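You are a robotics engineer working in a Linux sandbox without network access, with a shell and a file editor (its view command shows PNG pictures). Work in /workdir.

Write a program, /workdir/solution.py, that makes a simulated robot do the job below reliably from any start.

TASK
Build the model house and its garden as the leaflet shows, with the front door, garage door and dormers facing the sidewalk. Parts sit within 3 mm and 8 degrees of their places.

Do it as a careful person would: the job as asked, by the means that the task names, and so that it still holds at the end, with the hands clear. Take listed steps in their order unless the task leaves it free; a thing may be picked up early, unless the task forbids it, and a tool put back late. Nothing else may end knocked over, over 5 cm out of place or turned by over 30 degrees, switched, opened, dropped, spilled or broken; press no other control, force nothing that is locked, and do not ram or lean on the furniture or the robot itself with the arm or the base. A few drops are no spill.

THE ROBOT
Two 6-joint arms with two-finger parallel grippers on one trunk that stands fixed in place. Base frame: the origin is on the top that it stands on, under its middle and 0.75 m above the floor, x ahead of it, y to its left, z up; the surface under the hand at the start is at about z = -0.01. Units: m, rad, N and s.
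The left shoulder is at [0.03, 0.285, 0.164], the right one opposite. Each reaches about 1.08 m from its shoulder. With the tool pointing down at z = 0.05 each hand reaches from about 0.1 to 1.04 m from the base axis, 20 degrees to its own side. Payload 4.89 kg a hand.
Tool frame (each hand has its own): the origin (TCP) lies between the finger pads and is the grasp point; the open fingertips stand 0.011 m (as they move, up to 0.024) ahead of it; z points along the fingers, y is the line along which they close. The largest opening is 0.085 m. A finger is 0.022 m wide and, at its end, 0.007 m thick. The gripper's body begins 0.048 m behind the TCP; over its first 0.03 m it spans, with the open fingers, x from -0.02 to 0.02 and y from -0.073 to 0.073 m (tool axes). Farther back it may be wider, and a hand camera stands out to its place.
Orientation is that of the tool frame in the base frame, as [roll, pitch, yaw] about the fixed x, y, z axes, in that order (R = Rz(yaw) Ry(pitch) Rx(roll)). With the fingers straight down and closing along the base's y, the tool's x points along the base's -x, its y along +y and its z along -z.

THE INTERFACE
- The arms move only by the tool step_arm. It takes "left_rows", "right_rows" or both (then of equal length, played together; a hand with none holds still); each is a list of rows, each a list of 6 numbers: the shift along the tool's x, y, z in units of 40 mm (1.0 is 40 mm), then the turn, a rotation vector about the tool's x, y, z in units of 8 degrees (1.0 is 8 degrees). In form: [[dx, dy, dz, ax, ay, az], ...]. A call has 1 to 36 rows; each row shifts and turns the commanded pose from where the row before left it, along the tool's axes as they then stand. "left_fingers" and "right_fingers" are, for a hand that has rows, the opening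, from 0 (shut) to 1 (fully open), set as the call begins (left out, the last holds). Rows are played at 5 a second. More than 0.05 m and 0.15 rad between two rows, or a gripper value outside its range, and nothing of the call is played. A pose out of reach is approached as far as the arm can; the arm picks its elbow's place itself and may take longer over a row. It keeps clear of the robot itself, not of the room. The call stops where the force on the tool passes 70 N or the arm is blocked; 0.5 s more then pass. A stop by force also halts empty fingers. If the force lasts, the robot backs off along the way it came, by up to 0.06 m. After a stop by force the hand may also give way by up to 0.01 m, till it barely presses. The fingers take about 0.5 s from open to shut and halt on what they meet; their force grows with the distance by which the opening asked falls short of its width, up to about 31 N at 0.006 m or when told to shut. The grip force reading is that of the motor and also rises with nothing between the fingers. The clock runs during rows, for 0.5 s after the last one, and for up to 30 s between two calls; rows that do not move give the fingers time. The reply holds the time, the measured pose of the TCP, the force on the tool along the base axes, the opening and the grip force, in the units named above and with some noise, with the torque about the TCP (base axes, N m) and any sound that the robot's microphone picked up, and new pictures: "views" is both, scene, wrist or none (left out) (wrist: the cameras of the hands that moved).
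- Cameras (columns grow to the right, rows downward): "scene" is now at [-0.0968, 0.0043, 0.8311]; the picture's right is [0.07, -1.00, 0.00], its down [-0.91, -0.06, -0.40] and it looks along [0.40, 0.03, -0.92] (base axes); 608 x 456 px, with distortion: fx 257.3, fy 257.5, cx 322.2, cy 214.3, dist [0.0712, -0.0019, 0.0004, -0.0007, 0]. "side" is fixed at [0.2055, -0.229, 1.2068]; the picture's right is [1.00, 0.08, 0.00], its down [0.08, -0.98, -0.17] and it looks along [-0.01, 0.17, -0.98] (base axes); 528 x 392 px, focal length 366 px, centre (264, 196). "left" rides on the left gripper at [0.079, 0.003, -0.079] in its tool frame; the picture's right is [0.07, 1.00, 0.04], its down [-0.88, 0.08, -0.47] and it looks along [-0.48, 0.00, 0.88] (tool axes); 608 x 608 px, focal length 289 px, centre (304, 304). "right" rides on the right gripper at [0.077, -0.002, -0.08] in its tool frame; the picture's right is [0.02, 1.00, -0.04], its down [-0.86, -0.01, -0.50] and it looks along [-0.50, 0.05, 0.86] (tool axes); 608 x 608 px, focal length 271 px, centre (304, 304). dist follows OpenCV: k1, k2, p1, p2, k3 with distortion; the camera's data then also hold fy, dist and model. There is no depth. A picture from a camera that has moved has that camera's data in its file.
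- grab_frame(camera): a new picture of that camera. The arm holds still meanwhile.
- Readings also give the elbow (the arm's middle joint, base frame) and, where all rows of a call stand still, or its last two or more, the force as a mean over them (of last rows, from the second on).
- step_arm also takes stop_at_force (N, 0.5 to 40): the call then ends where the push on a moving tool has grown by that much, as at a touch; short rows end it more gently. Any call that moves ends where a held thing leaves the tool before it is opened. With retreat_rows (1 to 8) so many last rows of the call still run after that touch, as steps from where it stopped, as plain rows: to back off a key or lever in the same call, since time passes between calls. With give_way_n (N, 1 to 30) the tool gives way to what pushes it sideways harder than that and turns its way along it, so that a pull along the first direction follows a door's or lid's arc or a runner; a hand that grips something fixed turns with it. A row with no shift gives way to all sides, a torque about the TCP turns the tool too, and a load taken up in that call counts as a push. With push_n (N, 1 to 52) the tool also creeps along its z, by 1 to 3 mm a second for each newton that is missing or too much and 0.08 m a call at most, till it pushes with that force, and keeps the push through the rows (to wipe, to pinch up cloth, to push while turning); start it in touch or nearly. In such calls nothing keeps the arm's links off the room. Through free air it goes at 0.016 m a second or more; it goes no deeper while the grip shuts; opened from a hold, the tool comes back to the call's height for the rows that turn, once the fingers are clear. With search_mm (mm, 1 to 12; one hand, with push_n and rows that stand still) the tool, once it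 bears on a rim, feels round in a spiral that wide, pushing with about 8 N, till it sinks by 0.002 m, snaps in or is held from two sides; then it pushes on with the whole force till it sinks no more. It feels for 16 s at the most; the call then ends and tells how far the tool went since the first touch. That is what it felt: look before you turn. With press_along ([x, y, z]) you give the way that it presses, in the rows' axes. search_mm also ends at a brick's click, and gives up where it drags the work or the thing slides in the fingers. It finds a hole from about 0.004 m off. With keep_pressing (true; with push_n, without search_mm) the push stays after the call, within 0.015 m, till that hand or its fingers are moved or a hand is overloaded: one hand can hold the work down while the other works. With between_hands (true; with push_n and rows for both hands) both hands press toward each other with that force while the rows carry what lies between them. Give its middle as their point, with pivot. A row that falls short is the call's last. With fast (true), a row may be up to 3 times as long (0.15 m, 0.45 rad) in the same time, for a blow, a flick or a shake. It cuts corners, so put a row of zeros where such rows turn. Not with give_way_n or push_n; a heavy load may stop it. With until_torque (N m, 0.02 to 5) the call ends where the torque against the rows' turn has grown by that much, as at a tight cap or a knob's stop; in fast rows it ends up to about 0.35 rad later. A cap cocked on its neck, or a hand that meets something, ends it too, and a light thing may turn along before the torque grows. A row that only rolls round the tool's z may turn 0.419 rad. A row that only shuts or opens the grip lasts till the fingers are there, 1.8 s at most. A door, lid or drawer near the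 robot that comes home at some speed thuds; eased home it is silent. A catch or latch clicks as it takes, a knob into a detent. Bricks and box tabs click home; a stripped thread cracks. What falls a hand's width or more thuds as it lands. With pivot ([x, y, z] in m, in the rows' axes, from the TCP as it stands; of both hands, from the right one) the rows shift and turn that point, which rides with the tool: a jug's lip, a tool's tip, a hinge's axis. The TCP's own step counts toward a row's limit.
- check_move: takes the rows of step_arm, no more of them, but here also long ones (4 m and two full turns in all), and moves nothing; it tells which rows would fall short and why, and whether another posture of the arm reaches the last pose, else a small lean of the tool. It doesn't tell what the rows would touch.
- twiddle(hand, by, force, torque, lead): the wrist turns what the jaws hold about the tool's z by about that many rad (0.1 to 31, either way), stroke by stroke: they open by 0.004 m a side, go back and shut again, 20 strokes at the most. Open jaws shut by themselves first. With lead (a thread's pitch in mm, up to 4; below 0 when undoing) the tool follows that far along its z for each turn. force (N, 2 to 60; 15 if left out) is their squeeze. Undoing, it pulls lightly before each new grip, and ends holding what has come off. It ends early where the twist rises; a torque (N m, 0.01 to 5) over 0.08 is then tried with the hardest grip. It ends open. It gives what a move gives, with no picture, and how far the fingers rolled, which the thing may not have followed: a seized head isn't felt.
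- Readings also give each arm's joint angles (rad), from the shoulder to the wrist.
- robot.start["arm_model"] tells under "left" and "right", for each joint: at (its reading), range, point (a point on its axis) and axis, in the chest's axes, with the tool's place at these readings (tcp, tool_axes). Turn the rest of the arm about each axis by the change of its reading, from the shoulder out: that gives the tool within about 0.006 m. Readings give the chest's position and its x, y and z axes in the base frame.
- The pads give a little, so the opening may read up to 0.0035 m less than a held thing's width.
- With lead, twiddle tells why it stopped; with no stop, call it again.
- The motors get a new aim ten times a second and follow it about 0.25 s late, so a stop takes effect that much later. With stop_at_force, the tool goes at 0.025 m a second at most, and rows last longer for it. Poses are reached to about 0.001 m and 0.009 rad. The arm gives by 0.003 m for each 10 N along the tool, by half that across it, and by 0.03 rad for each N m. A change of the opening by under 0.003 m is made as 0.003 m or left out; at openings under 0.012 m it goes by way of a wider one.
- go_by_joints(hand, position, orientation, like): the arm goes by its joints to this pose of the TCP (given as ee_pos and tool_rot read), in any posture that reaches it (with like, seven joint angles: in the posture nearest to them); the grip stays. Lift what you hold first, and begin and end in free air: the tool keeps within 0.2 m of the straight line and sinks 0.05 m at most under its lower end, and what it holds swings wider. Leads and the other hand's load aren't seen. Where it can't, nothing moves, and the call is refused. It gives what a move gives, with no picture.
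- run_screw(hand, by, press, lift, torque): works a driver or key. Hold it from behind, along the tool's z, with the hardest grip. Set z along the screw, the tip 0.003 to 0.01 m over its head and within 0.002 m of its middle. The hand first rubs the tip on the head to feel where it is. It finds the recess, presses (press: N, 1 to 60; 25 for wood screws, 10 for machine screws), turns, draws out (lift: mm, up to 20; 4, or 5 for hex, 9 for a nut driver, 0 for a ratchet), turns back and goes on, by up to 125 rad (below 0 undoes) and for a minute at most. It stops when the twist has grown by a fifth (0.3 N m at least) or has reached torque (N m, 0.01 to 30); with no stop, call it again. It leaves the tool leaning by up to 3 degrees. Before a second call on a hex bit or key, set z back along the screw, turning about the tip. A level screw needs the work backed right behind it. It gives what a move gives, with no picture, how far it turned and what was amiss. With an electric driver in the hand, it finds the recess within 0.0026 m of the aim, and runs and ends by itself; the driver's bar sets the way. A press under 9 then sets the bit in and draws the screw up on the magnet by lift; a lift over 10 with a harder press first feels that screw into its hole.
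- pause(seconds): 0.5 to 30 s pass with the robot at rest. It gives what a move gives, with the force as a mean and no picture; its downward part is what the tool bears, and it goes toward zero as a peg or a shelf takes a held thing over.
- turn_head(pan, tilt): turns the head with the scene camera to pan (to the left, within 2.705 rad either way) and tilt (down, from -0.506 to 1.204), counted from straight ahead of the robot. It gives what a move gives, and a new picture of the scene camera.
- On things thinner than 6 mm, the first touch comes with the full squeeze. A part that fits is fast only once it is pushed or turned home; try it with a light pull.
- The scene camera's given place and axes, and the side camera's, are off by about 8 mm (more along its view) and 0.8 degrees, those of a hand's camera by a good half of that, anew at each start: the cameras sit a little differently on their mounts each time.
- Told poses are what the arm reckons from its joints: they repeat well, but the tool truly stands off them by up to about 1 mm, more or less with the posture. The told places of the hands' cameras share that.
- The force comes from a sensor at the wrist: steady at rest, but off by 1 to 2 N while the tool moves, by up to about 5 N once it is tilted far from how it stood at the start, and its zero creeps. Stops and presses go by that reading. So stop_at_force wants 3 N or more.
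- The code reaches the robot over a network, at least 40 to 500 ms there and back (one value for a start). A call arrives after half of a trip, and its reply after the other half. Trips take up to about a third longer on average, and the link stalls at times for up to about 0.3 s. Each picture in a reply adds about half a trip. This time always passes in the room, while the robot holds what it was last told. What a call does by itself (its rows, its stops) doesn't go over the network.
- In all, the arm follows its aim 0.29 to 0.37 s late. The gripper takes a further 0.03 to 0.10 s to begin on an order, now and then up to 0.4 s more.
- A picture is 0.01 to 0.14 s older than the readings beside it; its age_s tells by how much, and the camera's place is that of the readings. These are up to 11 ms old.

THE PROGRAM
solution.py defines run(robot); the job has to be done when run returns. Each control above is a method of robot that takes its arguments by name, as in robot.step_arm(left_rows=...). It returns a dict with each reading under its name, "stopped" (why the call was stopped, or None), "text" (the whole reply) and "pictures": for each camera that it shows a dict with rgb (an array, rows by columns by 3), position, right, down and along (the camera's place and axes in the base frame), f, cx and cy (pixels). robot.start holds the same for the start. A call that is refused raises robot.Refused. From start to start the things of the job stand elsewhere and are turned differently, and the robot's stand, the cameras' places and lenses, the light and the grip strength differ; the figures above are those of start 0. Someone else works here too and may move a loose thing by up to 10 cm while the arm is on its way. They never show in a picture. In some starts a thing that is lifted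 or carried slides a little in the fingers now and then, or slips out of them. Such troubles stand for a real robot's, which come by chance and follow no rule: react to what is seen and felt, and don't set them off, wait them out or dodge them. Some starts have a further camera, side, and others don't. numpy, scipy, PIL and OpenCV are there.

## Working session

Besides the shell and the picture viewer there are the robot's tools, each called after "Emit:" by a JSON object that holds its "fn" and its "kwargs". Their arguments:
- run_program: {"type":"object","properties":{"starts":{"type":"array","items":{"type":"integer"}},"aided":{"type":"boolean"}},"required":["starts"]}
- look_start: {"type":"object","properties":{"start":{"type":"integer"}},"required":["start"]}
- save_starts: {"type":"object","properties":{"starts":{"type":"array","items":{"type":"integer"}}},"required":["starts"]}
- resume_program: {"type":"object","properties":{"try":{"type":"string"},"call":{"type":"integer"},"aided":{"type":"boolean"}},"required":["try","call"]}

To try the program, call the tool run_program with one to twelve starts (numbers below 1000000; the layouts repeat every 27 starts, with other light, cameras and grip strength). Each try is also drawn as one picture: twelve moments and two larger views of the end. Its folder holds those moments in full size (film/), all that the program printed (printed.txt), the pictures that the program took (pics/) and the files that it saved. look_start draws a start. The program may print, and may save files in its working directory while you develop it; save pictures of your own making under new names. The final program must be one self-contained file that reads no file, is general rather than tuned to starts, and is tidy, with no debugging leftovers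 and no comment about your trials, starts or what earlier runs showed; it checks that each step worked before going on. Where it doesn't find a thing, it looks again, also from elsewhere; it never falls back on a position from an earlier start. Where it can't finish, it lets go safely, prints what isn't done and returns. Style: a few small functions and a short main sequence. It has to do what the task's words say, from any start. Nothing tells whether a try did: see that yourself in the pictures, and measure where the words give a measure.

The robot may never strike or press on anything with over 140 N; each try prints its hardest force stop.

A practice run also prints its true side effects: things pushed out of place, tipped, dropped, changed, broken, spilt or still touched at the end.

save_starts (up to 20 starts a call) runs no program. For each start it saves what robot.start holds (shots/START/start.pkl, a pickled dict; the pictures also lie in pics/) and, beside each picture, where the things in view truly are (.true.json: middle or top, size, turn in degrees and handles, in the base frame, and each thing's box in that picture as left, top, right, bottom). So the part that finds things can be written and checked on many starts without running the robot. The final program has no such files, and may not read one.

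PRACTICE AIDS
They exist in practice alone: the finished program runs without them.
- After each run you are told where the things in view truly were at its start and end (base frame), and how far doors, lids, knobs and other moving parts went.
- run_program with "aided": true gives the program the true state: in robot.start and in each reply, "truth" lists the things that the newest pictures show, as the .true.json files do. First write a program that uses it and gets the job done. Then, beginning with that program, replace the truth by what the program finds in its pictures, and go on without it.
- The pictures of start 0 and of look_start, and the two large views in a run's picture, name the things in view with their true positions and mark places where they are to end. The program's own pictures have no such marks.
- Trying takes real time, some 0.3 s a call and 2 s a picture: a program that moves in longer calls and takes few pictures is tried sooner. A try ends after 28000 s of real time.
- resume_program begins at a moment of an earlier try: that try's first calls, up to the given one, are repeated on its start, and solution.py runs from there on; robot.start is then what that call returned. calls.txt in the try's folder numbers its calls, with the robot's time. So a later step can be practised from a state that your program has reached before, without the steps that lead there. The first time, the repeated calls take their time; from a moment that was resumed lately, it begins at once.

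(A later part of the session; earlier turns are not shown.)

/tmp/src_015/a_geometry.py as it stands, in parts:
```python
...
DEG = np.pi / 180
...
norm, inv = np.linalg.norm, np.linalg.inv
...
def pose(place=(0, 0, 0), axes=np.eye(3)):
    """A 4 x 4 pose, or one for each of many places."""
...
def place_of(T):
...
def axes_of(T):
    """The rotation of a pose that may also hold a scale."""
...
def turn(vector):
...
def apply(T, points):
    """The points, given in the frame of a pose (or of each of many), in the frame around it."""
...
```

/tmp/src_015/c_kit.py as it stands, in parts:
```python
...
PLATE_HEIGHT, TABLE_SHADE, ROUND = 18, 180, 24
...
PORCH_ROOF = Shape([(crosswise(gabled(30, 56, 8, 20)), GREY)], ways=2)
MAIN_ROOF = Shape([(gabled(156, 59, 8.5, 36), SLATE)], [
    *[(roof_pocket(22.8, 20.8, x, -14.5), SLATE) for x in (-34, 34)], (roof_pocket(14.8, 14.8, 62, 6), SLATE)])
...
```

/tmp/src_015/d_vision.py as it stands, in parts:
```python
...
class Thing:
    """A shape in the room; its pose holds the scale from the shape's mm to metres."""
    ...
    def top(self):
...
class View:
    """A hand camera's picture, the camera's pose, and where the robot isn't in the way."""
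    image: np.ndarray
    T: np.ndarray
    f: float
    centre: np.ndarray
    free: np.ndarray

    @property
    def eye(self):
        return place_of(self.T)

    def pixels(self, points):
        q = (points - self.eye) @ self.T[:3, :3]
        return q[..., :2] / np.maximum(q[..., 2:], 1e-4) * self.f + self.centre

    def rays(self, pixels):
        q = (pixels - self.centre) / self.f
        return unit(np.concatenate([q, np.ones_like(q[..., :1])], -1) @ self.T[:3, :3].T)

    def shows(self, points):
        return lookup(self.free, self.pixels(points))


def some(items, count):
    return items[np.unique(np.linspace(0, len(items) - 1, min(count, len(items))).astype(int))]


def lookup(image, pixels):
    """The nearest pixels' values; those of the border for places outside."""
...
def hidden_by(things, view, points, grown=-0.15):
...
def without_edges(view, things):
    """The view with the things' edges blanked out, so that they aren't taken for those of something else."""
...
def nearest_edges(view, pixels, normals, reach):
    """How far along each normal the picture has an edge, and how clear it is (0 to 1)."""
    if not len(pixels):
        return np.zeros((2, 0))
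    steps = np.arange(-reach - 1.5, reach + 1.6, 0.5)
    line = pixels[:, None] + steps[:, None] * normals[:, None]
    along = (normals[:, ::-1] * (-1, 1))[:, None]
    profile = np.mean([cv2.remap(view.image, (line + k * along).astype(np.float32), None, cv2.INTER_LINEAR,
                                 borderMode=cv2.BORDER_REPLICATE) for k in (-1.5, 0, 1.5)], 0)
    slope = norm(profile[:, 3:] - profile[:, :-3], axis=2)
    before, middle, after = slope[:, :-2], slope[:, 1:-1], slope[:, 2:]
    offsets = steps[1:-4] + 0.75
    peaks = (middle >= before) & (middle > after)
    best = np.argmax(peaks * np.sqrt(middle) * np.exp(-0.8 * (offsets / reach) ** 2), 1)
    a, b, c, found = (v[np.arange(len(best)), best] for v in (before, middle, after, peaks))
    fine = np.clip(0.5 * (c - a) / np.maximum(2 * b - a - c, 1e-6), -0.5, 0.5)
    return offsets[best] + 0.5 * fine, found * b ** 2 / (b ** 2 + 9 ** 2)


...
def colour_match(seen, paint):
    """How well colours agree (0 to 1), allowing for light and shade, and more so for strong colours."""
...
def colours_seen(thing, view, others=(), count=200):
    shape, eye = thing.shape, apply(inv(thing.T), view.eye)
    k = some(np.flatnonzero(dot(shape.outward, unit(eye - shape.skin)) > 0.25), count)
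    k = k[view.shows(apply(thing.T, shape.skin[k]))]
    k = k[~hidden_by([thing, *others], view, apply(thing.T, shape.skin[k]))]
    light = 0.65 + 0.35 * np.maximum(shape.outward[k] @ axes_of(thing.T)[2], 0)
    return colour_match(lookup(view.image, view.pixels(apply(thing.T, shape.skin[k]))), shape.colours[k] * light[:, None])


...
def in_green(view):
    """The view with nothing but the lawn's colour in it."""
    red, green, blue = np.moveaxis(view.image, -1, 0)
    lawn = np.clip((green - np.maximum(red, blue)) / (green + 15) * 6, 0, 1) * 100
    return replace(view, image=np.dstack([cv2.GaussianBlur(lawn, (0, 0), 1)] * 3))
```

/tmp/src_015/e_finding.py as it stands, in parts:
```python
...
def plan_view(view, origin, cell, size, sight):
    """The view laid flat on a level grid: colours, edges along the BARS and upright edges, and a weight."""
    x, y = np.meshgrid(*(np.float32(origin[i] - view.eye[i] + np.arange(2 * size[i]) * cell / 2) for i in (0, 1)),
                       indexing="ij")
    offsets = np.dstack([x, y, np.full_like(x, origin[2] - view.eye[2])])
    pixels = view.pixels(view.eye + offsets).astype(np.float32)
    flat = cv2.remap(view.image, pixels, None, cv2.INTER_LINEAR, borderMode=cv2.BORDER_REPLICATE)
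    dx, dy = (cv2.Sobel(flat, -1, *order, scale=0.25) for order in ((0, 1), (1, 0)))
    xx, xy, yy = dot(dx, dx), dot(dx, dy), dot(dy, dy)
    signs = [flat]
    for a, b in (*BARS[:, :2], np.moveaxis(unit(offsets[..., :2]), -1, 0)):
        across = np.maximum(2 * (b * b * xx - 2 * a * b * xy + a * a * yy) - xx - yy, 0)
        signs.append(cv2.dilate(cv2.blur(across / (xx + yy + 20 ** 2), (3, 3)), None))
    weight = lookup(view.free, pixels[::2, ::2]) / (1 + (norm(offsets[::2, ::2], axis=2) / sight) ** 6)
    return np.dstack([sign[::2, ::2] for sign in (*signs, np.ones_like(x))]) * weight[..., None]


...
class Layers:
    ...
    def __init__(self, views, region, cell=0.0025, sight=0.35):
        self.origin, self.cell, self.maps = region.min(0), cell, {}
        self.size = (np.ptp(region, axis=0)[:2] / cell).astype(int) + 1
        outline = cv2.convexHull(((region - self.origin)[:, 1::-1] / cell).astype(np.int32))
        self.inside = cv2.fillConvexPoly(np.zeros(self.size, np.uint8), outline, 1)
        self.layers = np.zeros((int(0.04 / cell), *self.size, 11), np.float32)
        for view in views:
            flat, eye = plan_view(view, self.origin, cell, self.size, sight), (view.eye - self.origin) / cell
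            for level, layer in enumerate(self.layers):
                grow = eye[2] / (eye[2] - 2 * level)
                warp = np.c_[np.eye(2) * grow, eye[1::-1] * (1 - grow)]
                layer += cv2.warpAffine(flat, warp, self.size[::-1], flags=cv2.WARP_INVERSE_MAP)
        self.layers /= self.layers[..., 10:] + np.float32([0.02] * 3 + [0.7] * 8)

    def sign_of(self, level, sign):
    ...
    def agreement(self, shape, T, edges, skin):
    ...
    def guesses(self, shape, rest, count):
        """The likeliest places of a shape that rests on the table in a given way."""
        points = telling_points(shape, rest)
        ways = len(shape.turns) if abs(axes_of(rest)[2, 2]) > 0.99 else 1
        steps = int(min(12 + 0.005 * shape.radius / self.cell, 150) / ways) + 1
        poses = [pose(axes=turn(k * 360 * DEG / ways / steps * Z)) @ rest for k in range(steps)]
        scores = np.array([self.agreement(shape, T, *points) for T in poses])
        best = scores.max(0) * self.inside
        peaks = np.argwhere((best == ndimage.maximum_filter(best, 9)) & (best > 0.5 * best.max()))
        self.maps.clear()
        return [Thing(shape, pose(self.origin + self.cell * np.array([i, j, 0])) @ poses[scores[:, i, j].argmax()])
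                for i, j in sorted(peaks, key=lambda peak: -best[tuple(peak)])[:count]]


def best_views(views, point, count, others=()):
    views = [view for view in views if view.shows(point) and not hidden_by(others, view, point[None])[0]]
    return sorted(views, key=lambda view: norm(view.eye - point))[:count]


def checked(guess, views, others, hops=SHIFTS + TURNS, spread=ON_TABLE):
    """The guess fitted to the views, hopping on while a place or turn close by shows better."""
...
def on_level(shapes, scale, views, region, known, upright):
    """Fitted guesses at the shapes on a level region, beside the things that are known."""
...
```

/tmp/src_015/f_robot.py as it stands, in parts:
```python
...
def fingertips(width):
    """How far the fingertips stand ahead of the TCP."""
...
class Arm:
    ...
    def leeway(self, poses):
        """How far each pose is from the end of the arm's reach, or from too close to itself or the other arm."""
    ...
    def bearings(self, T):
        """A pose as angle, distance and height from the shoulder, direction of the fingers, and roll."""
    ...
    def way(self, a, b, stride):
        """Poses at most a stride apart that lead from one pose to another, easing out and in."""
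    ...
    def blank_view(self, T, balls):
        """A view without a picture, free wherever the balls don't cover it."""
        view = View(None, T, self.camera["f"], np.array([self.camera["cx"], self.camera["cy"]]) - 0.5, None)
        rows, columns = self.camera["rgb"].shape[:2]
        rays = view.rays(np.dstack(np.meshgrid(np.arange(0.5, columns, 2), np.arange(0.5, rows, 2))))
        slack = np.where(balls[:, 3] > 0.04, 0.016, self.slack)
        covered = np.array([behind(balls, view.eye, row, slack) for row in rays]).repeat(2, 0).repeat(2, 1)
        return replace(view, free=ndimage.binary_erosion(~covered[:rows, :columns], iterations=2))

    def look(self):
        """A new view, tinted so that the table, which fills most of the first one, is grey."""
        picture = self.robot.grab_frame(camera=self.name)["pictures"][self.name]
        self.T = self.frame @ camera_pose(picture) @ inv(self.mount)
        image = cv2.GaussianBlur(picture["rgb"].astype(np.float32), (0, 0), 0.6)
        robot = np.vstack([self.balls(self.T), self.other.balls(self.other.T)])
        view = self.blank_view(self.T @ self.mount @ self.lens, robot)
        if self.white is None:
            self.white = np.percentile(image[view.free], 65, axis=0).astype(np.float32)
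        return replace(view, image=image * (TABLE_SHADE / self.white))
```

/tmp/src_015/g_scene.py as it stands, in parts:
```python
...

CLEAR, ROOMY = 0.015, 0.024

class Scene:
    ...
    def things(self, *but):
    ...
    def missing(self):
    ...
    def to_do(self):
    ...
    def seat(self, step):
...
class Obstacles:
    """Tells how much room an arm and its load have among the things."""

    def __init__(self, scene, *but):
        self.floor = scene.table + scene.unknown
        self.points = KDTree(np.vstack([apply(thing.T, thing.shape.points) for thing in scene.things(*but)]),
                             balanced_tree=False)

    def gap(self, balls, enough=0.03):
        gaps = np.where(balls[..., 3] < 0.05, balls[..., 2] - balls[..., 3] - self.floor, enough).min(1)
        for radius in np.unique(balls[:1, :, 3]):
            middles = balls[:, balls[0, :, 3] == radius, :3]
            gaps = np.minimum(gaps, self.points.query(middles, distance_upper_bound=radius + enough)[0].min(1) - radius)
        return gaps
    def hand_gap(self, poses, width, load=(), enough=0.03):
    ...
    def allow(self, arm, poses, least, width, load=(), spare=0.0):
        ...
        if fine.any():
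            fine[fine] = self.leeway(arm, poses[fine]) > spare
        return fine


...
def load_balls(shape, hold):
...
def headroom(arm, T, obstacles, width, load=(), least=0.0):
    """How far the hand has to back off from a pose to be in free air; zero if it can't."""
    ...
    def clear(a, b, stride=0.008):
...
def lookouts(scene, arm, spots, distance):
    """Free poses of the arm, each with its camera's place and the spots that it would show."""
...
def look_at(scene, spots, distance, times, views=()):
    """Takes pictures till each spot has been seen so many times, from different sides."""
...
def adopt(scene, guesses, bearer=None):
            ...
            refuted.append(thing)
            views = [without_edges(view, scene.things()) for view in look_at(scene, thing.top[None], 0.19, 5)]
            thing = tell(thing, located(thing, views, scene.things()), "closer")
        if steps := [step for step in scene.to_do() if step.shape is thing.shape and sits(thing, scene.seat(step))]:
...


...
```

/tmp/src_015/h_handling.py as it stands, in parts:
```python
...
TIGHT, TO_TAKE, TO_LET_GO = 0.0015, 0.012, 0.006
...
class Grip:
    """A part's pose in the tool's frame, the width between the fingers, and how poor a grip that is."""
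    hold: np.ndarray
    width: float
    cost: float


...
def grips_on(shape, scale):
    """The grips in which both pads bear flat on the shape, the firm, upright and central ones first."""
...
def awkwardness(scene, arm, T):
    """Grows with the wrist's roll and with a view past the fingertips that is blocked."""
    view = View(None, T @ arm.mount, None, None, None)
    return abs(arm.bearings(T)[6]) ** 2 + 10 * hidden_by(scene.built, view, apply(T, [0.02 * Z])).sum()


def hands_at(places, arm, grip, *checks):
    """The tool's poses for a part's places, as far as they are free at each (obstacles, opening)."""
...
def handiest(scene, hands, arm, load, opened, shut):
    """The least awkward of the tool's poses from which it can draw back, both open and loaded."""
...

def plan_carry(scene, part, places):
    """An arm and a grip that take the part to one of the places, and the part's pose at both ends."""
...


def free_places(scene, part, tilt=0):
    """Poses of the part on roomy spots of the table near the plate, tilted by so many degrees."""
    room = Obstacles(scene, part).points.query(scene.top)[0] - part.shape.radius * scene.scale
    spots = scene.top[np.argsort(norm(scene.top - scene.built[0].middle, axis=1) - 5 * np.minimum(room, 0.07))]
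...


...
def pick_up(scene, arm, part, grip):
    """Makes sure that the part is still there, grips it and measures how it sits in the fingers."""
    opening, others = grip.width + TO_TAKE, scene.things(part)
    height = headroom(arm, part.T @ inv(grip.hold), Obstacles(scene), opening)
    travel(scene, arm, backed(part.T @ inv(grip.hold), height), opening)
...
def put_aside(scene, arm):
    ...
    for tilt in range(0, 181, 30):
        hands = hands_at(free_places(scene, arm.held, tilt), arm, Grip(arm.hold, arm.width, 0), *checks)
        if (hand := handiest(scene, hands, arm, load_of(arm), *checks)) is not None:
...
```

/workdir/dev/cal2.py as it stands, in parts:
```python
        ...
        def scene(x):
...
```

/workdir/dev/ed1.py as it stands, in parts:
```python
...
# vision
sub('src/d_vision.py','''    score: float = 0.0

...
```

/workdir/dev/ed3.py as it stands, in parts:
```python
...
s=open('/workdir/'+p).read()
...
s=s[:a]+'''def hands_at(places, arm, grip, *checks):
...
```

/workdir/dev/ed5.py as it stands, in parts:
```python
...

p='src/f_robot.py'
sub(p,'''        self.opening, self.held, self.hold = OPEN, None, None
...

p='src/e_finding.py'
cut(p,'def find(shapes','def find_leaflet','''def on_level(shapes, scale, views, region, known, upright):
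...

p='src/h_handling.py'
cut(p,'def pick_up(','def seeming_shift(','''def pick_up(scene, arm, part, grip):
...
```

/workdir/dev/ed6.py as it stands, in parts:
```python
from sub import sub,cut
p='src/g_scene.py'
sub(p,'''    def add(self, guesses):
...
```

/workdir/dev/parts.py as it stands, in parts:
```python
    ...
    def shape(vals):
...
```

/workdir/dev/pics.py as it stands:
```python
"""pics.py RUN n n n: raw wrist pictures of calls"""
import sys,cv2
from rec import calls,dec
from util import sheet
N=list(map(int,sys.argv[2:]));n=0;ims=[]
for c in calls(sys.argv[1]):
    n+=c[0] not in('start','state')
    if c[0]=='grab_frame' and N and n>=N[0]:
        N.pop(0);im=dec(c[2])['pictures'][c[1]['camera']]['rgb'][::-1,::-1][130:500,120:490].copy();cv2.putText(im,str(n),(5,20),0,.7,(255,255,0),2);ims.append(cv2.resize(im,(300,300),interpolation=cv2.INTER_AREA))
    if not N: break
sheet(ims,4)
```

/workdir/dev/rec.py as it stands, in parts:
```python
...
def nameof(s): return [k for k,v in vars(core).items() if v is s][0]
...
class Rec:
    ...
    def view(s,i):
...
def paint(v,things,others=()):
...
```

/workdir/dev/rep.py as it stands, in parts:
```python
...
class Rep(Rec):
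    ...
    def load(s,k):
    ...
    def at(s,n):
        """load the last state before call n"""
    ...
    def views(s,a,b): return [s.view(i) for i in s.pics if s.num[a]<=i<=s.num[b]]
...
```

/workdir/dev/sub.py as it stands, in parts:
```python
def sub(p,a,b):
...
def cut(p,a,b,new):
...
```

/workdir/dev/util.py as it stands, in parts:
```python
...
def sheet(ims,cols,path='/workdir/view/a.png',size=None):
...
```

View /workdir/runs/015_start153/film.png

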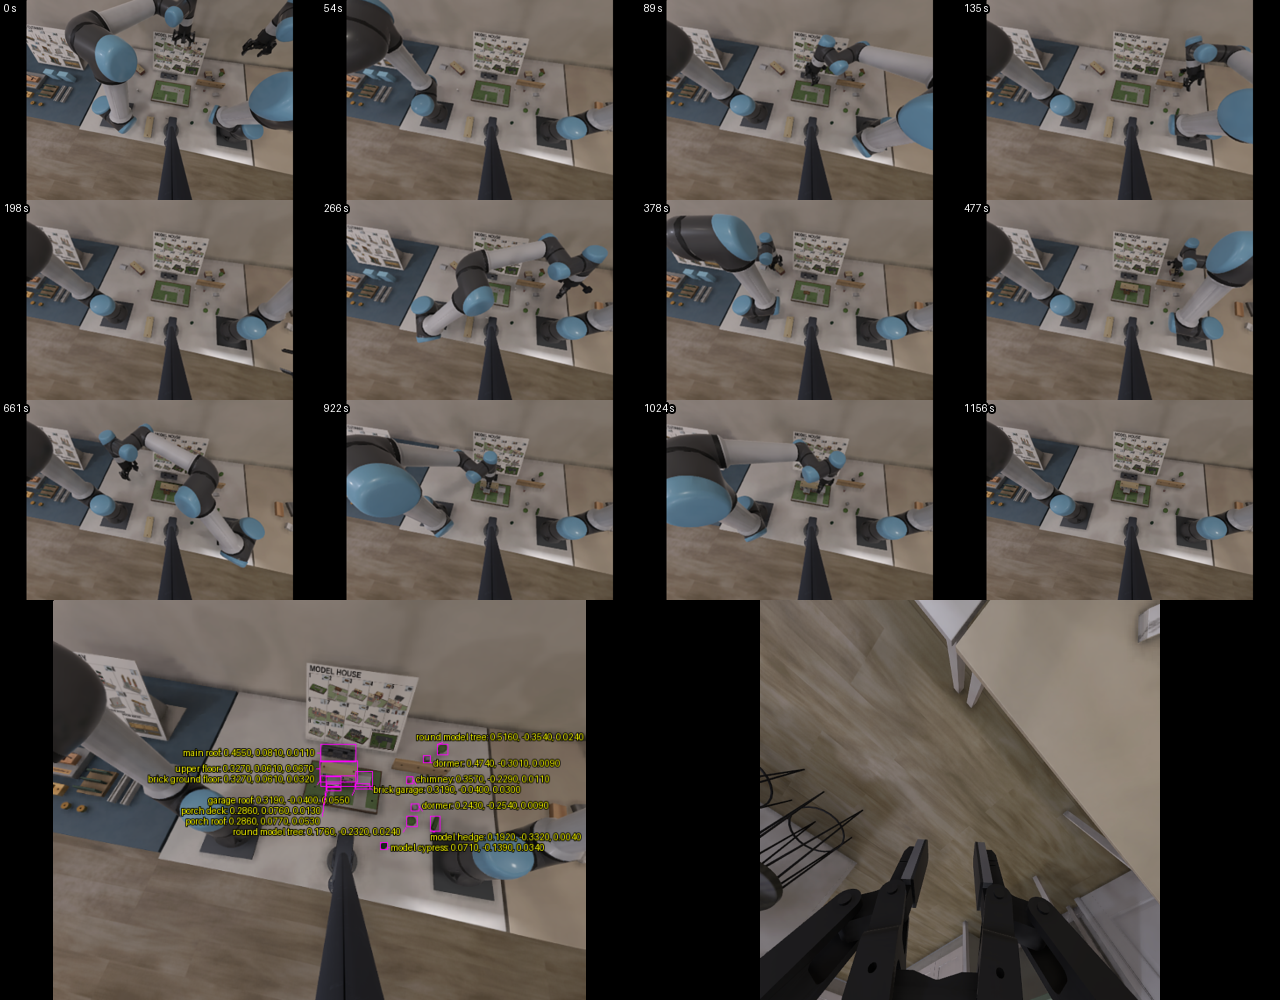

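```bash
cd /workdir/dev; cat > q15.py <<'EOF'
from rep import *
for run,n in (('015_start153',307),('015_start139',258)):
    r=Rep(run,n+60);r.at(n);sc=r.scene
    part=[t for t in sc.loose if t.shape is MAIN_ROOF][0]
    print(run,part.middle,sc.scale,sc.table,apply(inv(sc.built[0].T),part.middle),'leaflet',apply(inv(sc.built[0].T),place_of(sc.fixed[-1].T)))
    G=grips_on(MAIN_ROOF,sc.scale);print(len(G))
    others,every=Obstacles(sc,part),Obstacles(sc)
    step=sc.to_do()[0]
    rows=[]
    for gi,g in enumerate(G):
        H=part.T@inv(g.hold)
        if H[2,2]>-.45: continue
        for arm in sc.arms:
            E=sc.seat(step)@inv(g.hold)
            rows.append((gi,arm.name,g.cost,*apply(inv(g.hold),fingertips(g.width)*Z),np.degrees(np.arccos(-H[2,2])),every.hand_gap(H[None],g.width+TO_TAKE)[0]*1e3,others.hand_gap(H[None],g.width)[0]*1e3,every.leeway(arm,H[None])[0]*1e3,others.hand_gap(E[None],g.width+TO_LET_GO)[0]*1e3,others.leeway(arm,E[None])[0]*1e3))
    rows.sort(key=lambda x:-min(x[7]-1.5,x[8]-1.5,x[9]-4,x[10]-1.5,x[11]-4))
    for x in rows[:8]: print(x[:2],np.round(x[2:],1))
EOF
python3 q15.py
```

```text
015_start153 [0.455 0.081 0.011] 0.0009466986824582416 -0.006145174254990331 [-50.121 169.632  -0.   ] leaflet [  2.081 209.33  -18.   ]
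4972
(506, 'left') [ 2.7 64.  -0.   5.   0.   0.8  4.3 12.   8.4 12. ]
(506, 'right') [ 2.7 64.  -0.   5.   0.   0.8  4.3 12.   8.4 12. ]
(505, 'left') [ 2.7 64.   0.   5.   0.   0.8  4.3 12.   8.4 12. ]
(505, 'right') [ 2.7 64.   0.   5.   0.   0.8  4.3 12.   8.4 12. ]
(301, 'left') [ 2.1 50.   0.   5.   0.   0.2  4.  12.   8.4 12. ]
(301, 'right') [ 2.1 50.   0.   5.   0.   0.2  4.  12.   8.4 12. ]
(302, 'left') [ 2.1 50.  -0.   5.   0.   0.2  4.  12.   8.4 12. ]
(302, 'right') [ 2.1 50.  -0.   5.   0.   0.2  4.  12.   8.4 12. ]
015_start139 [0.088 0.275 0.018] 0.0009767524092470776 0.0003999474663621133 [-179.414 -246.419    0.   ] leaflet [-20.46  195.803 -15.694]
4900
(540, 'right') [  2.9 -64.    0.    5.   15.    5.    2.    3.6   6.9  12. ]
(543, 'right') [  2.9 -64.    0.    5.   15.    5.    2.    3.6   6.9  12. ]
(1137, 'right') [ 4.6 64.   0.  10.  60.   2.   0.4  4.   5.7 12. ]
(432, 'right') [  2.5 -64.    0.    2.5  15.    2.5  -0.4   3.6   5.6  12. ]
(433, 'right') [  2.5 -64.    0.    2.5  15.    2.5  -0.4   3.6   5.6  12. ]
(1137, 'left') [ 4.6 64.   0.  10.  60.   2.   0.4  1.9  5.7 12. ]
(913, 'right') [ 3.9 64.   0.   7.5 45.   2.  -0.2  1.6  5.6 12. ]
(914, 'right') [ 3.9 64.  -0.   7.5 45.   2.  -0.2  1.6  5.6 12. ]
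```

```bash
cd /workdir/dev; python3 lg.py 015_start152 172 190; echo; python3 lg.py 015_start153 195 212; echo; python3 lg.py 015_start150 305 338; python3 pics.py 015_start152 176 179 181 183; cp ../view/a.png ../view/b.png
```

```text
#172 l8 -305.8 729.1 356.8 F -1 -1 1 w68.4  
#173 r36 296.0 -248.5 340.6 F 0 0 0 w22.9  
#174 r12 273.7 -230.5 80.6 F 0 0 0 w22.9  
    hover 0.79 [-0.1 -0.3 0.0]
#176 r16 274.7 -229.6 40.4 F 0 0 0 w22.9  
#177 r5 274.7 -229.6 40.4 F 0 0 0 w11.7  
    gripped 0.68 [0 0.36 -0.0] 11.7 11.0
#179 r6 274.0 -229.8 85.3 F 0 0 0 w11.7  
#180 r20 342.7 111.7 114.0 F 0 0 0 w11.7  
    hold SAME 0.78 0.78 
#182 r23 343.8 112.7 73.3 F 0 1 0 w11.7  
    hold SWUNG 0.69 0.80 
    TOUCH left column 0 left 12.6 drop [] off [-0.5 -9.5 13.1] seat [0 0.5 -0.1] aside [0 0 0.0] right
    SETBACK the left column has shifted too far in the fingers
#184 r6 343.7 112.1 117.9 F 0 0 0 w11.7  
#185 r17 33.4 159.5 61.3 F 0 1 0 w11.2  
    hold SWUNG 0.68 0.80 
#187 r36 33.8 149.7 46.8 F 0 0 0 w11.2  
#188 r2 33.8 149.7 46.9 F 0 0 0 w11.2  
#189 r17 33.5 149.6 42.5 F 0 0 0 w11.2  
#190 r5 33.5 149.6 42.4 F 0 0 0 w17.6  

#195 l15 -309.5 728.9 352.8 F 0 1 0 w62.7  
#196 r36 507.5 -300.8 300.7 F 0 0 1 w22.4  
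#197 r22 271.2 313.9 69.1 F 1 0 1 w22.4  
    hover 0.64 [0 0.1 0.0]
#199 r18 271.0 314.3 35.1 F 0 0 1 w22.4  
#200 r5 271.0 314.3 35.1 F 1 0 1 w10.6  
    gripped 0.53 [0.24 0.42 0.0] 10.6 10.0
#202 r4 270.9 313.9 55.0 F 1 1 0 w10.6  
#203 r21 286.6 93.9 102.4 F 1 0 1 w10.6  
    hold SAME 0.72 0.72 
#205 r22 286.6 94.0 66.2 F 1 0 1 w10.6  
    hold SWUNG 0.65 0.77 
    TOUCH left column 0 left 14.1 drop [] off [0.1 -9.6 13.4] seat [0 -0.4 0.1] aside [0 0 0.0] right
    SETBACK the left column has shifted too far in the fingers
#207 r6 286.1 94.2 105.9 F 1 0 0 w10.6  
#208 r15 429.6 321.1 56.2 F 1 0 2 w10.6  
    hold SLID 0.56 0.66 
#210 r16 428.7 320.3 41.5 F 2 0 1 w10.6  
#211 r17 428.6 320.5 34.9 F 1 0 2 w10.6 STOP 
#212 r5 428.5 320.5 34.9 F 1 0 2 w16.5  

    released GARAGE_ROOF True 0.85 [0.40 -0.5 0.10] [0 0 -0.2]
    ===== left column
#306 l36 -115.5 830.5 316.7 F 1 1 0 w68.0  
#307 l8 -310.0 726.1 349.7 F 1 1 -1 w68.0  
#308 r36 326.2 -231.8 340.9 F 0 0 0 w23.1  
#309 r10 326.2 -231.1 80.8 F 1 0 0 w23.1  
    hover 0.67 [0.1 0 0.0]
#311 r15 327.1 -232.5 41.2 F 1 0 0 w23.1  
#312 r5 327.1 -232.6 41.2 F 1 1 0 w11.2  
    gripped 0.53 [0.15 0.57 -0.0] 11.2 11.0
#314 r4 326.6 -232.4 56.6 F 0 0 0 w11.2  
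#315 r18 343.2 120.5 115.2 F 0 0 1 w11.2  
    hold SWUNG 0.72 0.83 
#317 r35 337.3 121.5 70.4 F 0 1 0 w11.2  
    hold SAME 0.69 0.69 
    TOUCH left column 0 left 13.9 drop [0.0] off [0.5 0.2 14.4] seat [0.3 0 0.4] aside [0 0 0.0] right
#319 r9 337.0 122.5 67.3 F 0 0 1 w11.2  
#320 r17 336.9 122.5 67.3 F 0 0 1 w11.2 STOP 
    hold SLID 0.58 0.70 
    TOUCH left column 1 left 12.2 drop [0.0] off [-0.4 0 12.6] seat [0 -0.2 0.3] aside [0 0 0.0] right
#322 r10 336.7 122.6 67.2 F 0 0 2 w11.2  
#323 r18 336.5 122.6 67.1 F 0 0 1 w11.2 STOP 
    hold SAME 0.70 0.70 
    TOUCH left column 2 left 12.0 drop [0.0] off [-0.3 -0.3 12.4] seat [-0.2 -0.1 0.3] aside [-0.2 -0.4 0.0] right
#325 r9 336.8 121.4 67.3 F 0 0 2 w11.2  
#326 r18 336.6 121.5 67.2 F 0 0 1 w11.2 STOP 
    hold SAME 0.69 0.69 
    TOUCH left column 3 left 12.1 drop [0.0] off [0.4 -0.1 12.5] seat [0.3 -0.3 0.2] aside [0.6 0.2 0.0] right
#328 r9 337.2 121.9 67.5 F -1 0 2 w11.2  
#329 r18 337.0 122.0 67.5 F -1 0 1 w11.2 STOP 
    hold SAME 0.69 0.69 
    TOUCH left column 4 left 12.2 drop [0.0] off [-0.1 0.5 12.6] seat [0.2 -0.4 0.2] aside [-0.7 0.4 0.0] right
#331 r9 336.4 121.7 67.2 F 0 0 3 w11.2  
#332 r18 335.9 122.0 66.8 F -1 1 1 w11.2 STOP 
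    hold SWUNG 0.65 0.78 
    TOUCH left column 5 left 11.2 drop [0.0] off [ 0.3 -11.0 11.5] seat [0 -0.3 0.1] aside [0.3 -0.8 0.0] right
    SETBACK the left column has shifted too far in the fingers
#334 r6 335.9 121.8 106.5 F 0 1 0 w11.2  
#335 r19 516.2 112.5 56.6 F 0 0 0 w11.2  
    hold SLID 0.49 0.65 
#337 r16 515.9 112.6 44.9 F 1 0 0 w11.2  
#338 r17 515.8 112.4 41.5 F 1 0 0 w11.2 STOP 
```

```bash
cd /workdir/dev; python3 holds.py 015_start152:260 015_start153:260 015_start150:720 015_start144:680 | cut -c1-900
```

```text
015_start152 23 #183 COLU SWUNG 0.69>0.80 -15d; #186 COLU SWUNG 0.68>0.80 16d
015_start153 19 #206 COLU SWUNG 0.65>0.77 -16d
015_start150 67 #316 COLU SWUNG 0.72>0.83 14d; #333 COLU SWUNG 0.66>0.78 -19d; #660 FENC SWUNG 0.64>0.74 -18d
015_start144 47 #625 HEDG SWUNG 0.54>0.84 31d
```

View /workdir/view/a.png

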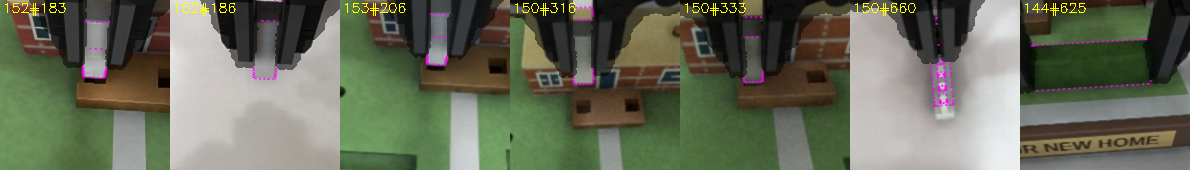

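```bash
cd /workdir/dev; python3 lg.py 015_start150 648 700 | cut -c1-110; python3 pics.py 015_start150 652 655 660 664
```

```text
    released HEDGE True 0.64 [-0.2 0.1 -0.0] [0 0 0.36]
    ===== fence
#649 l18 210.0 -242.7 61.9 F 1 2 1 w15.6  
    hover 0.75 [0.1 0.11 0.0]
#651 l13 212.1 -242.5 29.7 F 1 2 1 w15.6  
#652 l5 212.1 -242.6 30.0 F 1 2 2 w3.2  
    gripped 0.71 [-0.2 0.31 -0.0] 3.2 3.5
#654 l4 212.2 -242.7 44.6 F 0 2 0 w3.2  
#655 l24 287.9 175.8 67.0 F 0 2 1 w3.2  
    hold SAME 0.68 0.68 
#657 l16 286.0 177.6 60.2 F 1 2 2 w3.2 STOP 
    SETBACK stopped in row 8 left hand: the force on the tool changed by as much as was asked; the commanded p
#658 l3 285.9 177.5 65.5 F 1 2 1 w3.2  
#659 l14 151.3 133.9 50.1 F 0 2 1 w3.2  
    hold SWUNG 0.64 0.74 
#661 l36 149.5 133.2 47.6 F 1 2 1 w3.2 STOP 
    SETBACK stopped in row 17 left hand: the force on the tool changed by as much as was asked; the commanded 
#662 l3 149.9 133.5 51.7 F 0 2 1 w3.2  
#663 l6 115.3 136.5 51.3 F 2 2 5 w3.2  
    hold SAME 0.64 0.64 
#665 l17 112.3 137.3 51.3 F 0 2 2 w3.2 STOP 
    SETBACK stopped in row 6 left hand: the force on the tool changed by as much as was asked; the commanded p
#666 l18 354.7 342.2 81.8 F -2 3 1 w0.0 STOP 
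    SETBACK a part slipped out of the fingers
#667 l10 372.8 380.3 170.1 F 0 3 1 w85.2  
#669 l7 443.3 319.5 169.9 F 0 3 1 w85.2  
#671 l6 513.6 261.8 169.6 F 0 3 1 w85.2  
#673 l7 383.8 235.6 170.0 F 0 2 1 w85.2  
    found FENCE 0.63 [323.3 326.0 10.6] [0 0 1.0]
    ===== fence
#675 l11 323.8 324.9 60.0 F 1 2 1 w15.1  
    hover 0.76 [0.1 -0.2 0.0]
#677 l13 323.5 325.1 29.7 F 1 2 1 w15.1  
#678 l5 323.5 325.0 29.7 F 1 2 1 w3.2  
    gripped 0.67 [0.13 0.1 -0.0] 3.2 3.5
#680 l4 323.1 324.8 44.2 F 1 2 1 w3.2  
#681 l21 288.3 175.3 68.2 F 0 2 1 w3.2  
    hold SLID 0.75 0.83 
#683 l16 288.6 176.5 54.0 F 0 2 1 w3.2  
    hold SAME 0.78 0.78 
    TOUCH fence 0 left 9.0 drop [0.0] off [-0.7 0.3 9.3] seat [0.4 -0.3 0.4] aside [0 0 0.0] left
#685 l9 287.7 175.5 51.6 F 0 2 1 w3.2  
#686 l13 287.8 175.5 48.7 F 1 2 1 w3.2 STOP 
    hold SAME 0.77 0.77 
    TOUCH fence 1 left 4.3 drop [0.0] off [0.6 -0.2 4.5] seat [0.1 -0.2 0.1] aside [0 0 0.0] left
#688 l10 287.7 176.6 50.4 F 1 2 1 w3.2  
#689 l12 287.8 176.6 44.3 F 0 2 1 w3.2 STOP 
    hold SAME 0.76 0.76 
    TOUCH fence 2 left 0.2 drop [0.0] off [-0.3 -0.2 0.2] seat [0.1 -0.4 0.1] aside [-0.2 -0.4 0.0] left
#691 l5 287.5 176.9 44.1 F 1 2 1 w10.0  
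#692 l5 287.7 176.9 79.5 F 1 2 1 w10.0  
    released FENCE True 0.84 [0.20 0.45 0.0] [0 0 0.12]
    ===== cypress
#694 l36 249.1 -449.8 109.0 F 1 2 1 w34.8  
#695 l2 249.1 -449.8 109.2 F 0 2 1 w34.8  
    hover 0.83 [0 0.65 0.0]
#697 l19 248.8 -449.1 55.6 F 1 2 1 w34.8  
#698 l5 248.8 -449.1 55.7 F 1 2 1 w21.9  
    gripped 0.85 [-0.4 0.43 0.1] 21.9 22.5
#700 l4 248.7 -449.2 76.0 F 1 2 1 w21.9  
```

View /workdir/view/a.png

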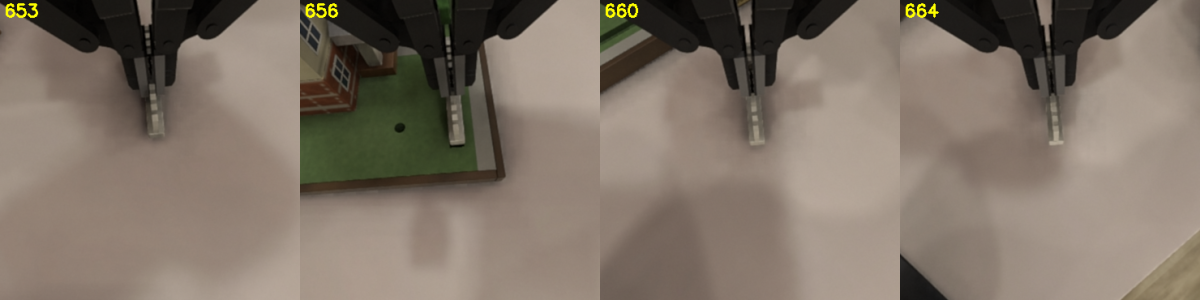

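```bash
cd /workdir/dev; for s in 144 150; do grep -v "^\[[0-9]*\]   #.*\(left\|right\) [0-9]" ../runs/015_start$s/log.txt | awk '/grab_frame/{n=$2;c++;next} /found|closer|=====/{print n,c,$0;c=0}' | cut -c1-150 | grep -v "found [^P]" | head -9; done; cat cand.py | cut -c1-240
```

```text
#120 0 [65] closer PORCH_ROOF False 0 [0. 0. 0.] [0. 0. 0.]
#120 0 [72] closer PORCH_ROOF False 0 [0. 0. 0.] [0. 0. 0.]
#120 0 [86] closer PORCH_ROOF False 0 [0. 0. 0.] [0. 0. 0.]
#226 45 [142] closer PORCH_ROOF False 0 [0. 0. 0.] [0. 0. 0.]
#226 0 [148] closer PORCH_ROOF False 0 [0. 0. 0.] [0. 0. 0.]
#226 0 [159] closer PORCH_ROOF False 0 [0. 0. 0.] [0. 0. 0.]
#226 0 [173] ===== porch deck
#242 6 [175] ===== ground floor
#259 6 [179] ===== garage
#113 5 [39] closer COLUMN False 0.7529350572707758 [-0.3106 -0.2988  0.    ] [0.     0.     1.5116]
#124 5 [53] closer COLUMN False 0.766168061408321 [-0.2438 -0.2611  0.    ] [0.     0.     1.8078]
#124 0 [53] closer PORCH_ROOF False 0 [0. 0. 0.] [ 0.  0. -0.]
#124 0 [61] closer PORCH_ROOF False 0 [0. 0. 0.] [ 0.  0. -0.]
#124 0 [74] closer PORCH_ROOF False 0 [0. 0. 0.] [ 0.  0. -0.]
#212 40 [120] closer PORCH_ROOF False 0 [0. 0. 0.] [0. 0. 0.]
#212 0 [127] closer PORCH_ROOF False 0 [0. 0. 0.] [0. 0. 0.]
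#212 0 [139] closer PORCH_ROOF False 0 [0. 0. 0.] [0. 0. 0.]
#212 0 [152] ===== porch deck
"""all candidates of a survey -> /tmp/cand_RUN.pkl"""
from rep import *
def survey_of(run):
    r=Rep(run,260);r.load(0);V=[r.view(i) for i in r.pics if i<r.states[0]][1:45];return r,V
if __name__=='__main__':
  for run in sys.argv[1:]:
    r,V=survey_of(run);sc=r.scene;sc.loose=[];shapes=sc.missing();reg=sc.top*(X+Y)+sc.table*Z
    G=on_level(shapes,sc.scale,V,reg,sc.things(),True);core.FOUND=core.SURE=.4;adopt(sc,G);adopt(sc,on_level(sc.missing(),sc.scale,V,reg,sc.things(),True));true=list(sc.loose);shapes=[FENCE,COLUMN,HEDGE,DORMER,PORCH_ROOF,MAIN_ROOF,CYPRESS,D
    G2=on_level(shapes,sc.scale,V,reg,sc.things(),False)
    G3=on_level(shapes,sc.scale,V,apply(sc.built[0].T,PLATE.corners*(1.3,1.3,0)),sc.things(),False)
    G4=[g for st in STEPS for g in near_seat(st,sc.seat(st),V,sc.things())]
    pickle.dump([[(nm(t),t.T,t.score) for t in g] for g in (true,G,G2,G3,G4)],open(f'/tmp/cand_{run}.pkl','wb'))
    print(run,len(true),sorted((round(t.score,2).item(),nm(t)) for t in true)[:4],flush=True)
```

```bash
cd /workdir/dev; cat > q16.py <<'EOF'
from rep import *
from util import sheet
import resource
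ims=[]
for run,n,p,yaw in (('015_start144',120,(0.216,-.426),-162),('015_start150',101,(.566,-.269),35)):
    r=Rep(run,230);r.load(0);sc=r.scene;V=r.views(8,n)
    print('mem',resource.getrusage(0).ru_maxrss>>10,len(V),[nameof(s) for s in sc.missing()])
    G=on_level([PORCH_ROOF],sc.scale,V,sc.top*(X+Y)+sc.table*Z,sc.things(),True)
    print('mem',resource.getrusage(0).ru_maxrss>>10)
    for g in G: print(g.middle,g.score)
    t=Thing(PORCH_ROOF,pose((*p,sc.table),turn(yaw*DEG*Z)*sc.scale))
    c=checked(t,V,sc.things());print('true',c.middle,c.score)
    g=max(G,key=lambda g:g.score)
    for d in (.19,.24,.3):
        print(d,[sum(s.sum() for *_,s in lookouts(sc,a,g.top[None],d)) for a in sc.arms],[len(list(lookouts(sc,a,g.top[None],d))) for a in sc.arms])
    for th in (c,g):
      for v in best_views(V,th.top,3,sc.things()):
        q=v.pixels(th.middle).astype(int);im=paint(v,[th],sc.things())[::-1,::-1];im=np.pad(im,((50,50),(50,50),(0,0)))[q[1]:q[1]+100,q[0]:q[0]+100];ims.append(cv2.resize(im,(200,200)))
sheet(ims,6)
EOF
python3 q16.py
```

```text
mem 383 49 ['PORCH_ROOF']
mem 715
[ 0.217 -0.426  0.006] 0.5670327794825764
[0.26  0.17  0.006] 0.11310737639625629
[ 0.432 -0.143  0.006] 0.15602657366831804
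[0.272 0.158 0.006] 0.11811791058142564
[0.407 0.113 0.006] 0.1235424725084634
[0.176 0.391 0.006] 0.10544161938812505
true [ 0.217 -0.426  0.006] 0.5692839614521585
0.19 [np.int64(5), np.int64(4)] [5, 4]
0.24 [np.int64(5), np.int64(6)] [5, 6]
0.3 [np.int64(4), np.int64(8)] [4, 8]
mem 715 41 ['PORCH_ROOF']
mem 867
[ 0.568 -0.268  0.009] 0.5548655319889079
[0.564 0.233 0.009] 0.23197872461654226
[0.798 0.387 0.009] 0.1224889127553442
[0.8   0.402 0.009] 0.11927726934745267
[0.805 0.439 0.009] 0.09565306886477488
[0.802 0.417 0.009] 0.12273681233680411
true [ 0.568 -0.268  0.009] 0.5556890448951289
0.19 [np.int64(12), np.int64(12)] [12, 12]
0.24 [np.int64(10), np.int64(13)] [10, 13]
0.3 [np.int64(8), np.int64(15)] [8, 15]
```

View /workdir/view/a.png

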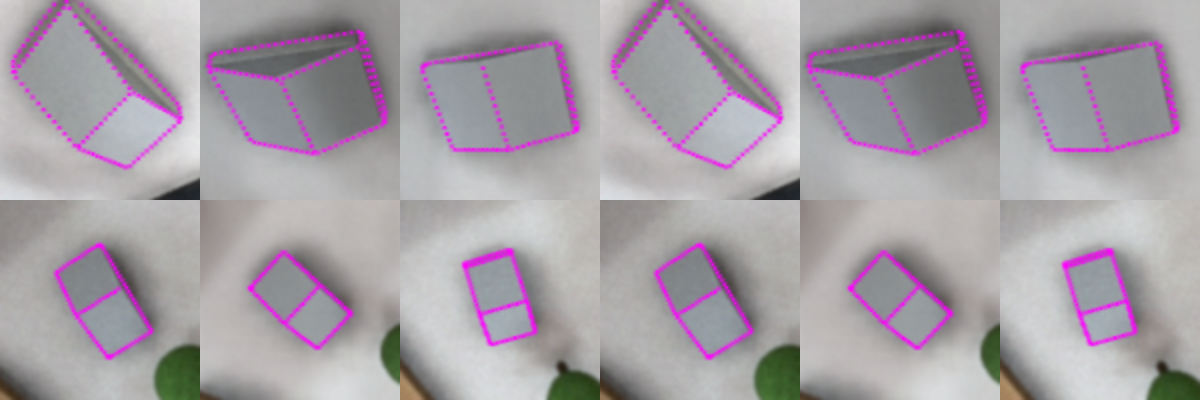

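```bash
cd /workdir/dev; cat sub.py; cat > e1.py <<'EOF'
from sub import *
# memory: pictures stay bytes
sub('src/d_vision.py','''    """A hand camera's picture, the camera's pose, and where the robot isn't in the way."""
    image: np.ndarray
    T: np.ndarray
    f: float
    centre: np.ndarray
    free: np.ndarray
''','''    """A hand camera's pose and lens, where the robot isn't in its way, its picture and the gain of each colour."""
    T: np.ndarray
    f: float = None
    centre: np.ndarray = None
    free: np.ndarray = None
    image: np.ndarray = None
    gain: np.ndarray = None
''')
sub('src/d_vision.py','''        return lookup(self.free, self.pixels(points))
''','''        return lookup(self.free, self.pixels(points))

    def colours(self, pixels):
        pixels = pixels.astype(np.float32)
        return cv2.remap(self.image, pixels, None, cv2.INTER_LINEAR, borderMode=cv2.BORDER_REPLICATE) * self.gain
''')
cut('src/d_vision.py','    profile = np.mean([cv2.remap','    slope = norm','    profile = np.mean([view.colours(line + k * along) for k in (-1.5, 0, 1.5)], 0)\n')
sub('src/d_vision.py','''    return colour_match(lookup(view.image, view.pixels(apply(thing.T, shape.skin[k]))), shape.colours[k] * light[:, None])''',
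'''    seen = lookup(view.image, view.pixels(apply(thing.T, shape.skin[k]))) * view.gain
    return colour_match(seen, shape.colours[k] * light[:, None])''')
sub('src/d_vision.py','np.moveaxis(view.image, -1, 0)','np.moveaxis(view.image * view.gain, -1, 0)')
sub('src/d_vision.py','(0, 0), 1)] * 3))','(0, 0), 1)] * 3), gain=1)')
cut('src/e_finding.py','    pixels = view.pixels(view.eye + offsets)','    dx, dy =','''    pixels = view.pixels(view.eye + offsets)
    flat = view.colours(pixels)
''')
sub('src/e_finding.py','''        self.layers /= self.layers[..., 10:] + np.float32([0.02] * 3 + [0.7] * 8)
''','''        for layer in self.layers:
            layer /= layer[..., 10:] + np.float32([0.02] * 3 + [0.7] * 8)
''')
cut('src/e_finding.py','        scores = np.array([self.agreement','\n\ndef best_views','''        best, which = np.zeros(self.size), np.zeros(self.size, int)
        for k, T in enumerate(poses):
            score = self.agreement(shape, T, *points) * self.inside
            which[score > best], best = k, np.maximum(best, score)
        peaks = np.argwhere((best == ndimage.maximum_filter(best, 9)) & (best > 0.5 * best.max()))
        self.maps.clear()
        return [Thing(shape, pose(self.origin + self.cell * np.array([i, j, 0])) @ poses[which[i, j]])
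                for i, j in sorted(peaks, key=lambda peak: -best[tuple(peak)])[:count]]
''')
sub('src/f_robot.py','View(None, T, self.camera["f"], np.array([self.camera["cx"], self.camera["cy"]]) - 0.5, None)','View(T, self.camera["f"], np.array([self.camera["cx"], self.camera["cy"]]) - 0.5)')
sub('src/f_robot.py','picture["rgb"].astype(np.float32), (0, 0), 0.6)','np.asarray(picture["rgb"], np.uint8), (0, 0), 0.6)')
sub('src/f_robot.py','image=image * (TABLE_SHADE / self.white))','image=image, gain=TABLE_SHADE / self.white)')
sub('src/h_handling.py','''    view = View(None, T @ arm.mount, None, None, None)
    return abs(arm.bearings(T)[6]) ** 2 + 10 * hidden_by(scene.built, view, apply''','''    return abs(arm.bearings(T)[6]) ** 2 + 10 * hidden_by(scene.built, View(T @ arm.mount), apply''')
# closer look
sub('src/g_scene.py','''            views = [without_edges(view, scene.things()) for view in look_at(scene, thing.top[None], 0.19, 5)]
''','''            views = look_at(scene, thing.top[None], 0.19 + 0.4 * scene.unknown, 5)
            views = [without_edges(view, scene.things()) for view in views or look_at(scene, thing.top[None], 0.28, 5)]
''')
# daring
sub('src/g_scene.py','''    """Tells how much room an arm and its load have among the things."""

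    def __init__(self, scene, *but):
        self.floor = scene.table + scene.unknown
''','''    """Tells how much room an arm and its load have among the things; daring uses up some of the arm's margins."""

    def __init__(self, scene, *but, daring=0.0):
        self.floor, self.daring = scene.table + scene.unknown, daring
''')
sub('src/g_scene.py','poses[fine]) > spare','poses[fine]) > spare - self.daring')
sub('src/g_scene.py','CLEAR, ROOMY = 0.015, 0.024','CLEAR, ROOMY, DARING = 0.015, 0.024, 0.012')
sub('src/h_handling.py','''    """A part's pose in the tool's frame, the width between the fingers, and how poor a grip that is."""
    hold: np.ndarray
    width: float
    cost: float
''','''    """A part's pose in the tool's frame, its width, how poor a grip that is, and how much wider the fingers open."""
    hold: np.ndarray
    width: float
    cost: float = 0.0
    play: float = TO_TAKE
''')
sub('src/h_handling.py','Grip(arm.hold, arm.width, 0)','Grip(arm.hold, arm.width)')
cut('src/h_handling.py','def plan_carry','\n\ndef free_places','''def plan_carry(scene, part, places, daring):
    """An arm and a grip that take the part to one of the places, and the part's pose at both ends."""
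    others, everything = Obstacles(scene, part, daring=daring), Obstacles(scene, daring=daring)
    arms = sorted(scene.arms, key=lambda arm: abs(norm((part.middle - arm.shoulder)[:2]) - 0.45))
    for grip, arm in product(grips_on(part.shape, scene.scale), arms):
        grip = replace(grip, play=TO_TAKE - 0.6 * daring)
        taking, shut, leaving = (everything, grip.width + grip.play), (others, grip.width), (others, grip.width + TO_LET_GO)
        starts = hands_at(part.T @ part.shape.turns, arm, grip, taking, shut)
        if len(starts) and len(ends := hands_at(places, arm, grip, leaving, shut)):
            load = load_balls(part.shape, grip.hold)
            hands = handiest(scene, starts, arm, load, taking, shut), handiest(scene, ends, arm, load, leaving, shut)
            if all(hand is not None for hand in hands):
                return arm, grip, *(hands @ grip.hold)
    return None
''')
sub('src/h_handling.py','''    opening, others = grip.width + TO_TAKE, scene.things(part)
    height = headroom(arm, part.T @ inv(grip.hold), Obstacles(scene), opening)''','''    opening, others = grip.width + grip.play, scene.things(part)
    height = headroom(arm, part.T @ inv(grip.hold), Obstacles(scene, daring=DARING), opening)''')
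EOF
python3 e1.py; cat > q15.py <<'EOF'
from rep import *
for run,n in (('015_start153',307),('015_start139',258)):
    r=Rep(run,n+60);r.at(n);sc=r.scene
    part=[t for t in sc.loose if t.shape is MAIN_ROOF][0];step=sc.to_do()[0]
    for d in (0,.006,.012):
        t=time.process_time();p=plan_carry(sc,part,sc.seat(step)@step.shape.turns,d);print(run,d,time.process_time()-t,p and (p[0].name,p[1].cost,apply(inv(p[1].hold),fingertips(p[1].width)*Z),axes_of(p[1].hold)[2]))
EOF
python3 q15.py; python3 q16.py | grep "mem\|true"
```

```text
def sub(p,a,b):
    p='/workdir/'+p;s=open(p).read();assert s.count(a)==1,(p,a,s.count(a));open(p,'w').write(s.replace(a,b))
def cut(p,a,b,new):
    p='/workdir/'+p;s=open(p).read();assert s.count(a)==1,(p,a,s.count(a));i=s.index(a);j=s.index(b,i) if b else len(s);open(p,'w').write(s[:i]+new+s[j:])
015_start153 0 1.44782543 None
015_start153 0.006 0.5206187289999997 ('left', np.float64(2.7047284010071753), array([64.,  0.,  5.]), array([ 0.,  0., -1.]))
015_start153 0.012 0.31930564000000006 ('left', np.float64(1.8406903434321489), array([35.,  0.,  5.]), array([ 0.,  0., -1.]))
015_start139 0 1.9039020900000003 None
015_start139 0.006 0.6077944899999999 ('right', np.float64(2.3527906359551247), array([-64. ,   0. ,   2.5]), array([ 0.,  0., -1.]))
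015_start139 0.012 0.39852907900000023 ('right', np.float64(1.9118924552951253), array([-50. ,   0. ,   2.5]), array([ 0.,  0., -1.]))
mem 220 49 ['PORCH_ROOF']
mem 458
true [ 0.217 -0.426  0.006] 0.5758414325544404
mem 458 41 ['PORCH_ROOF']
mem 520
true [ 0.568 -0.268  0.009] 0.559373356014495
```

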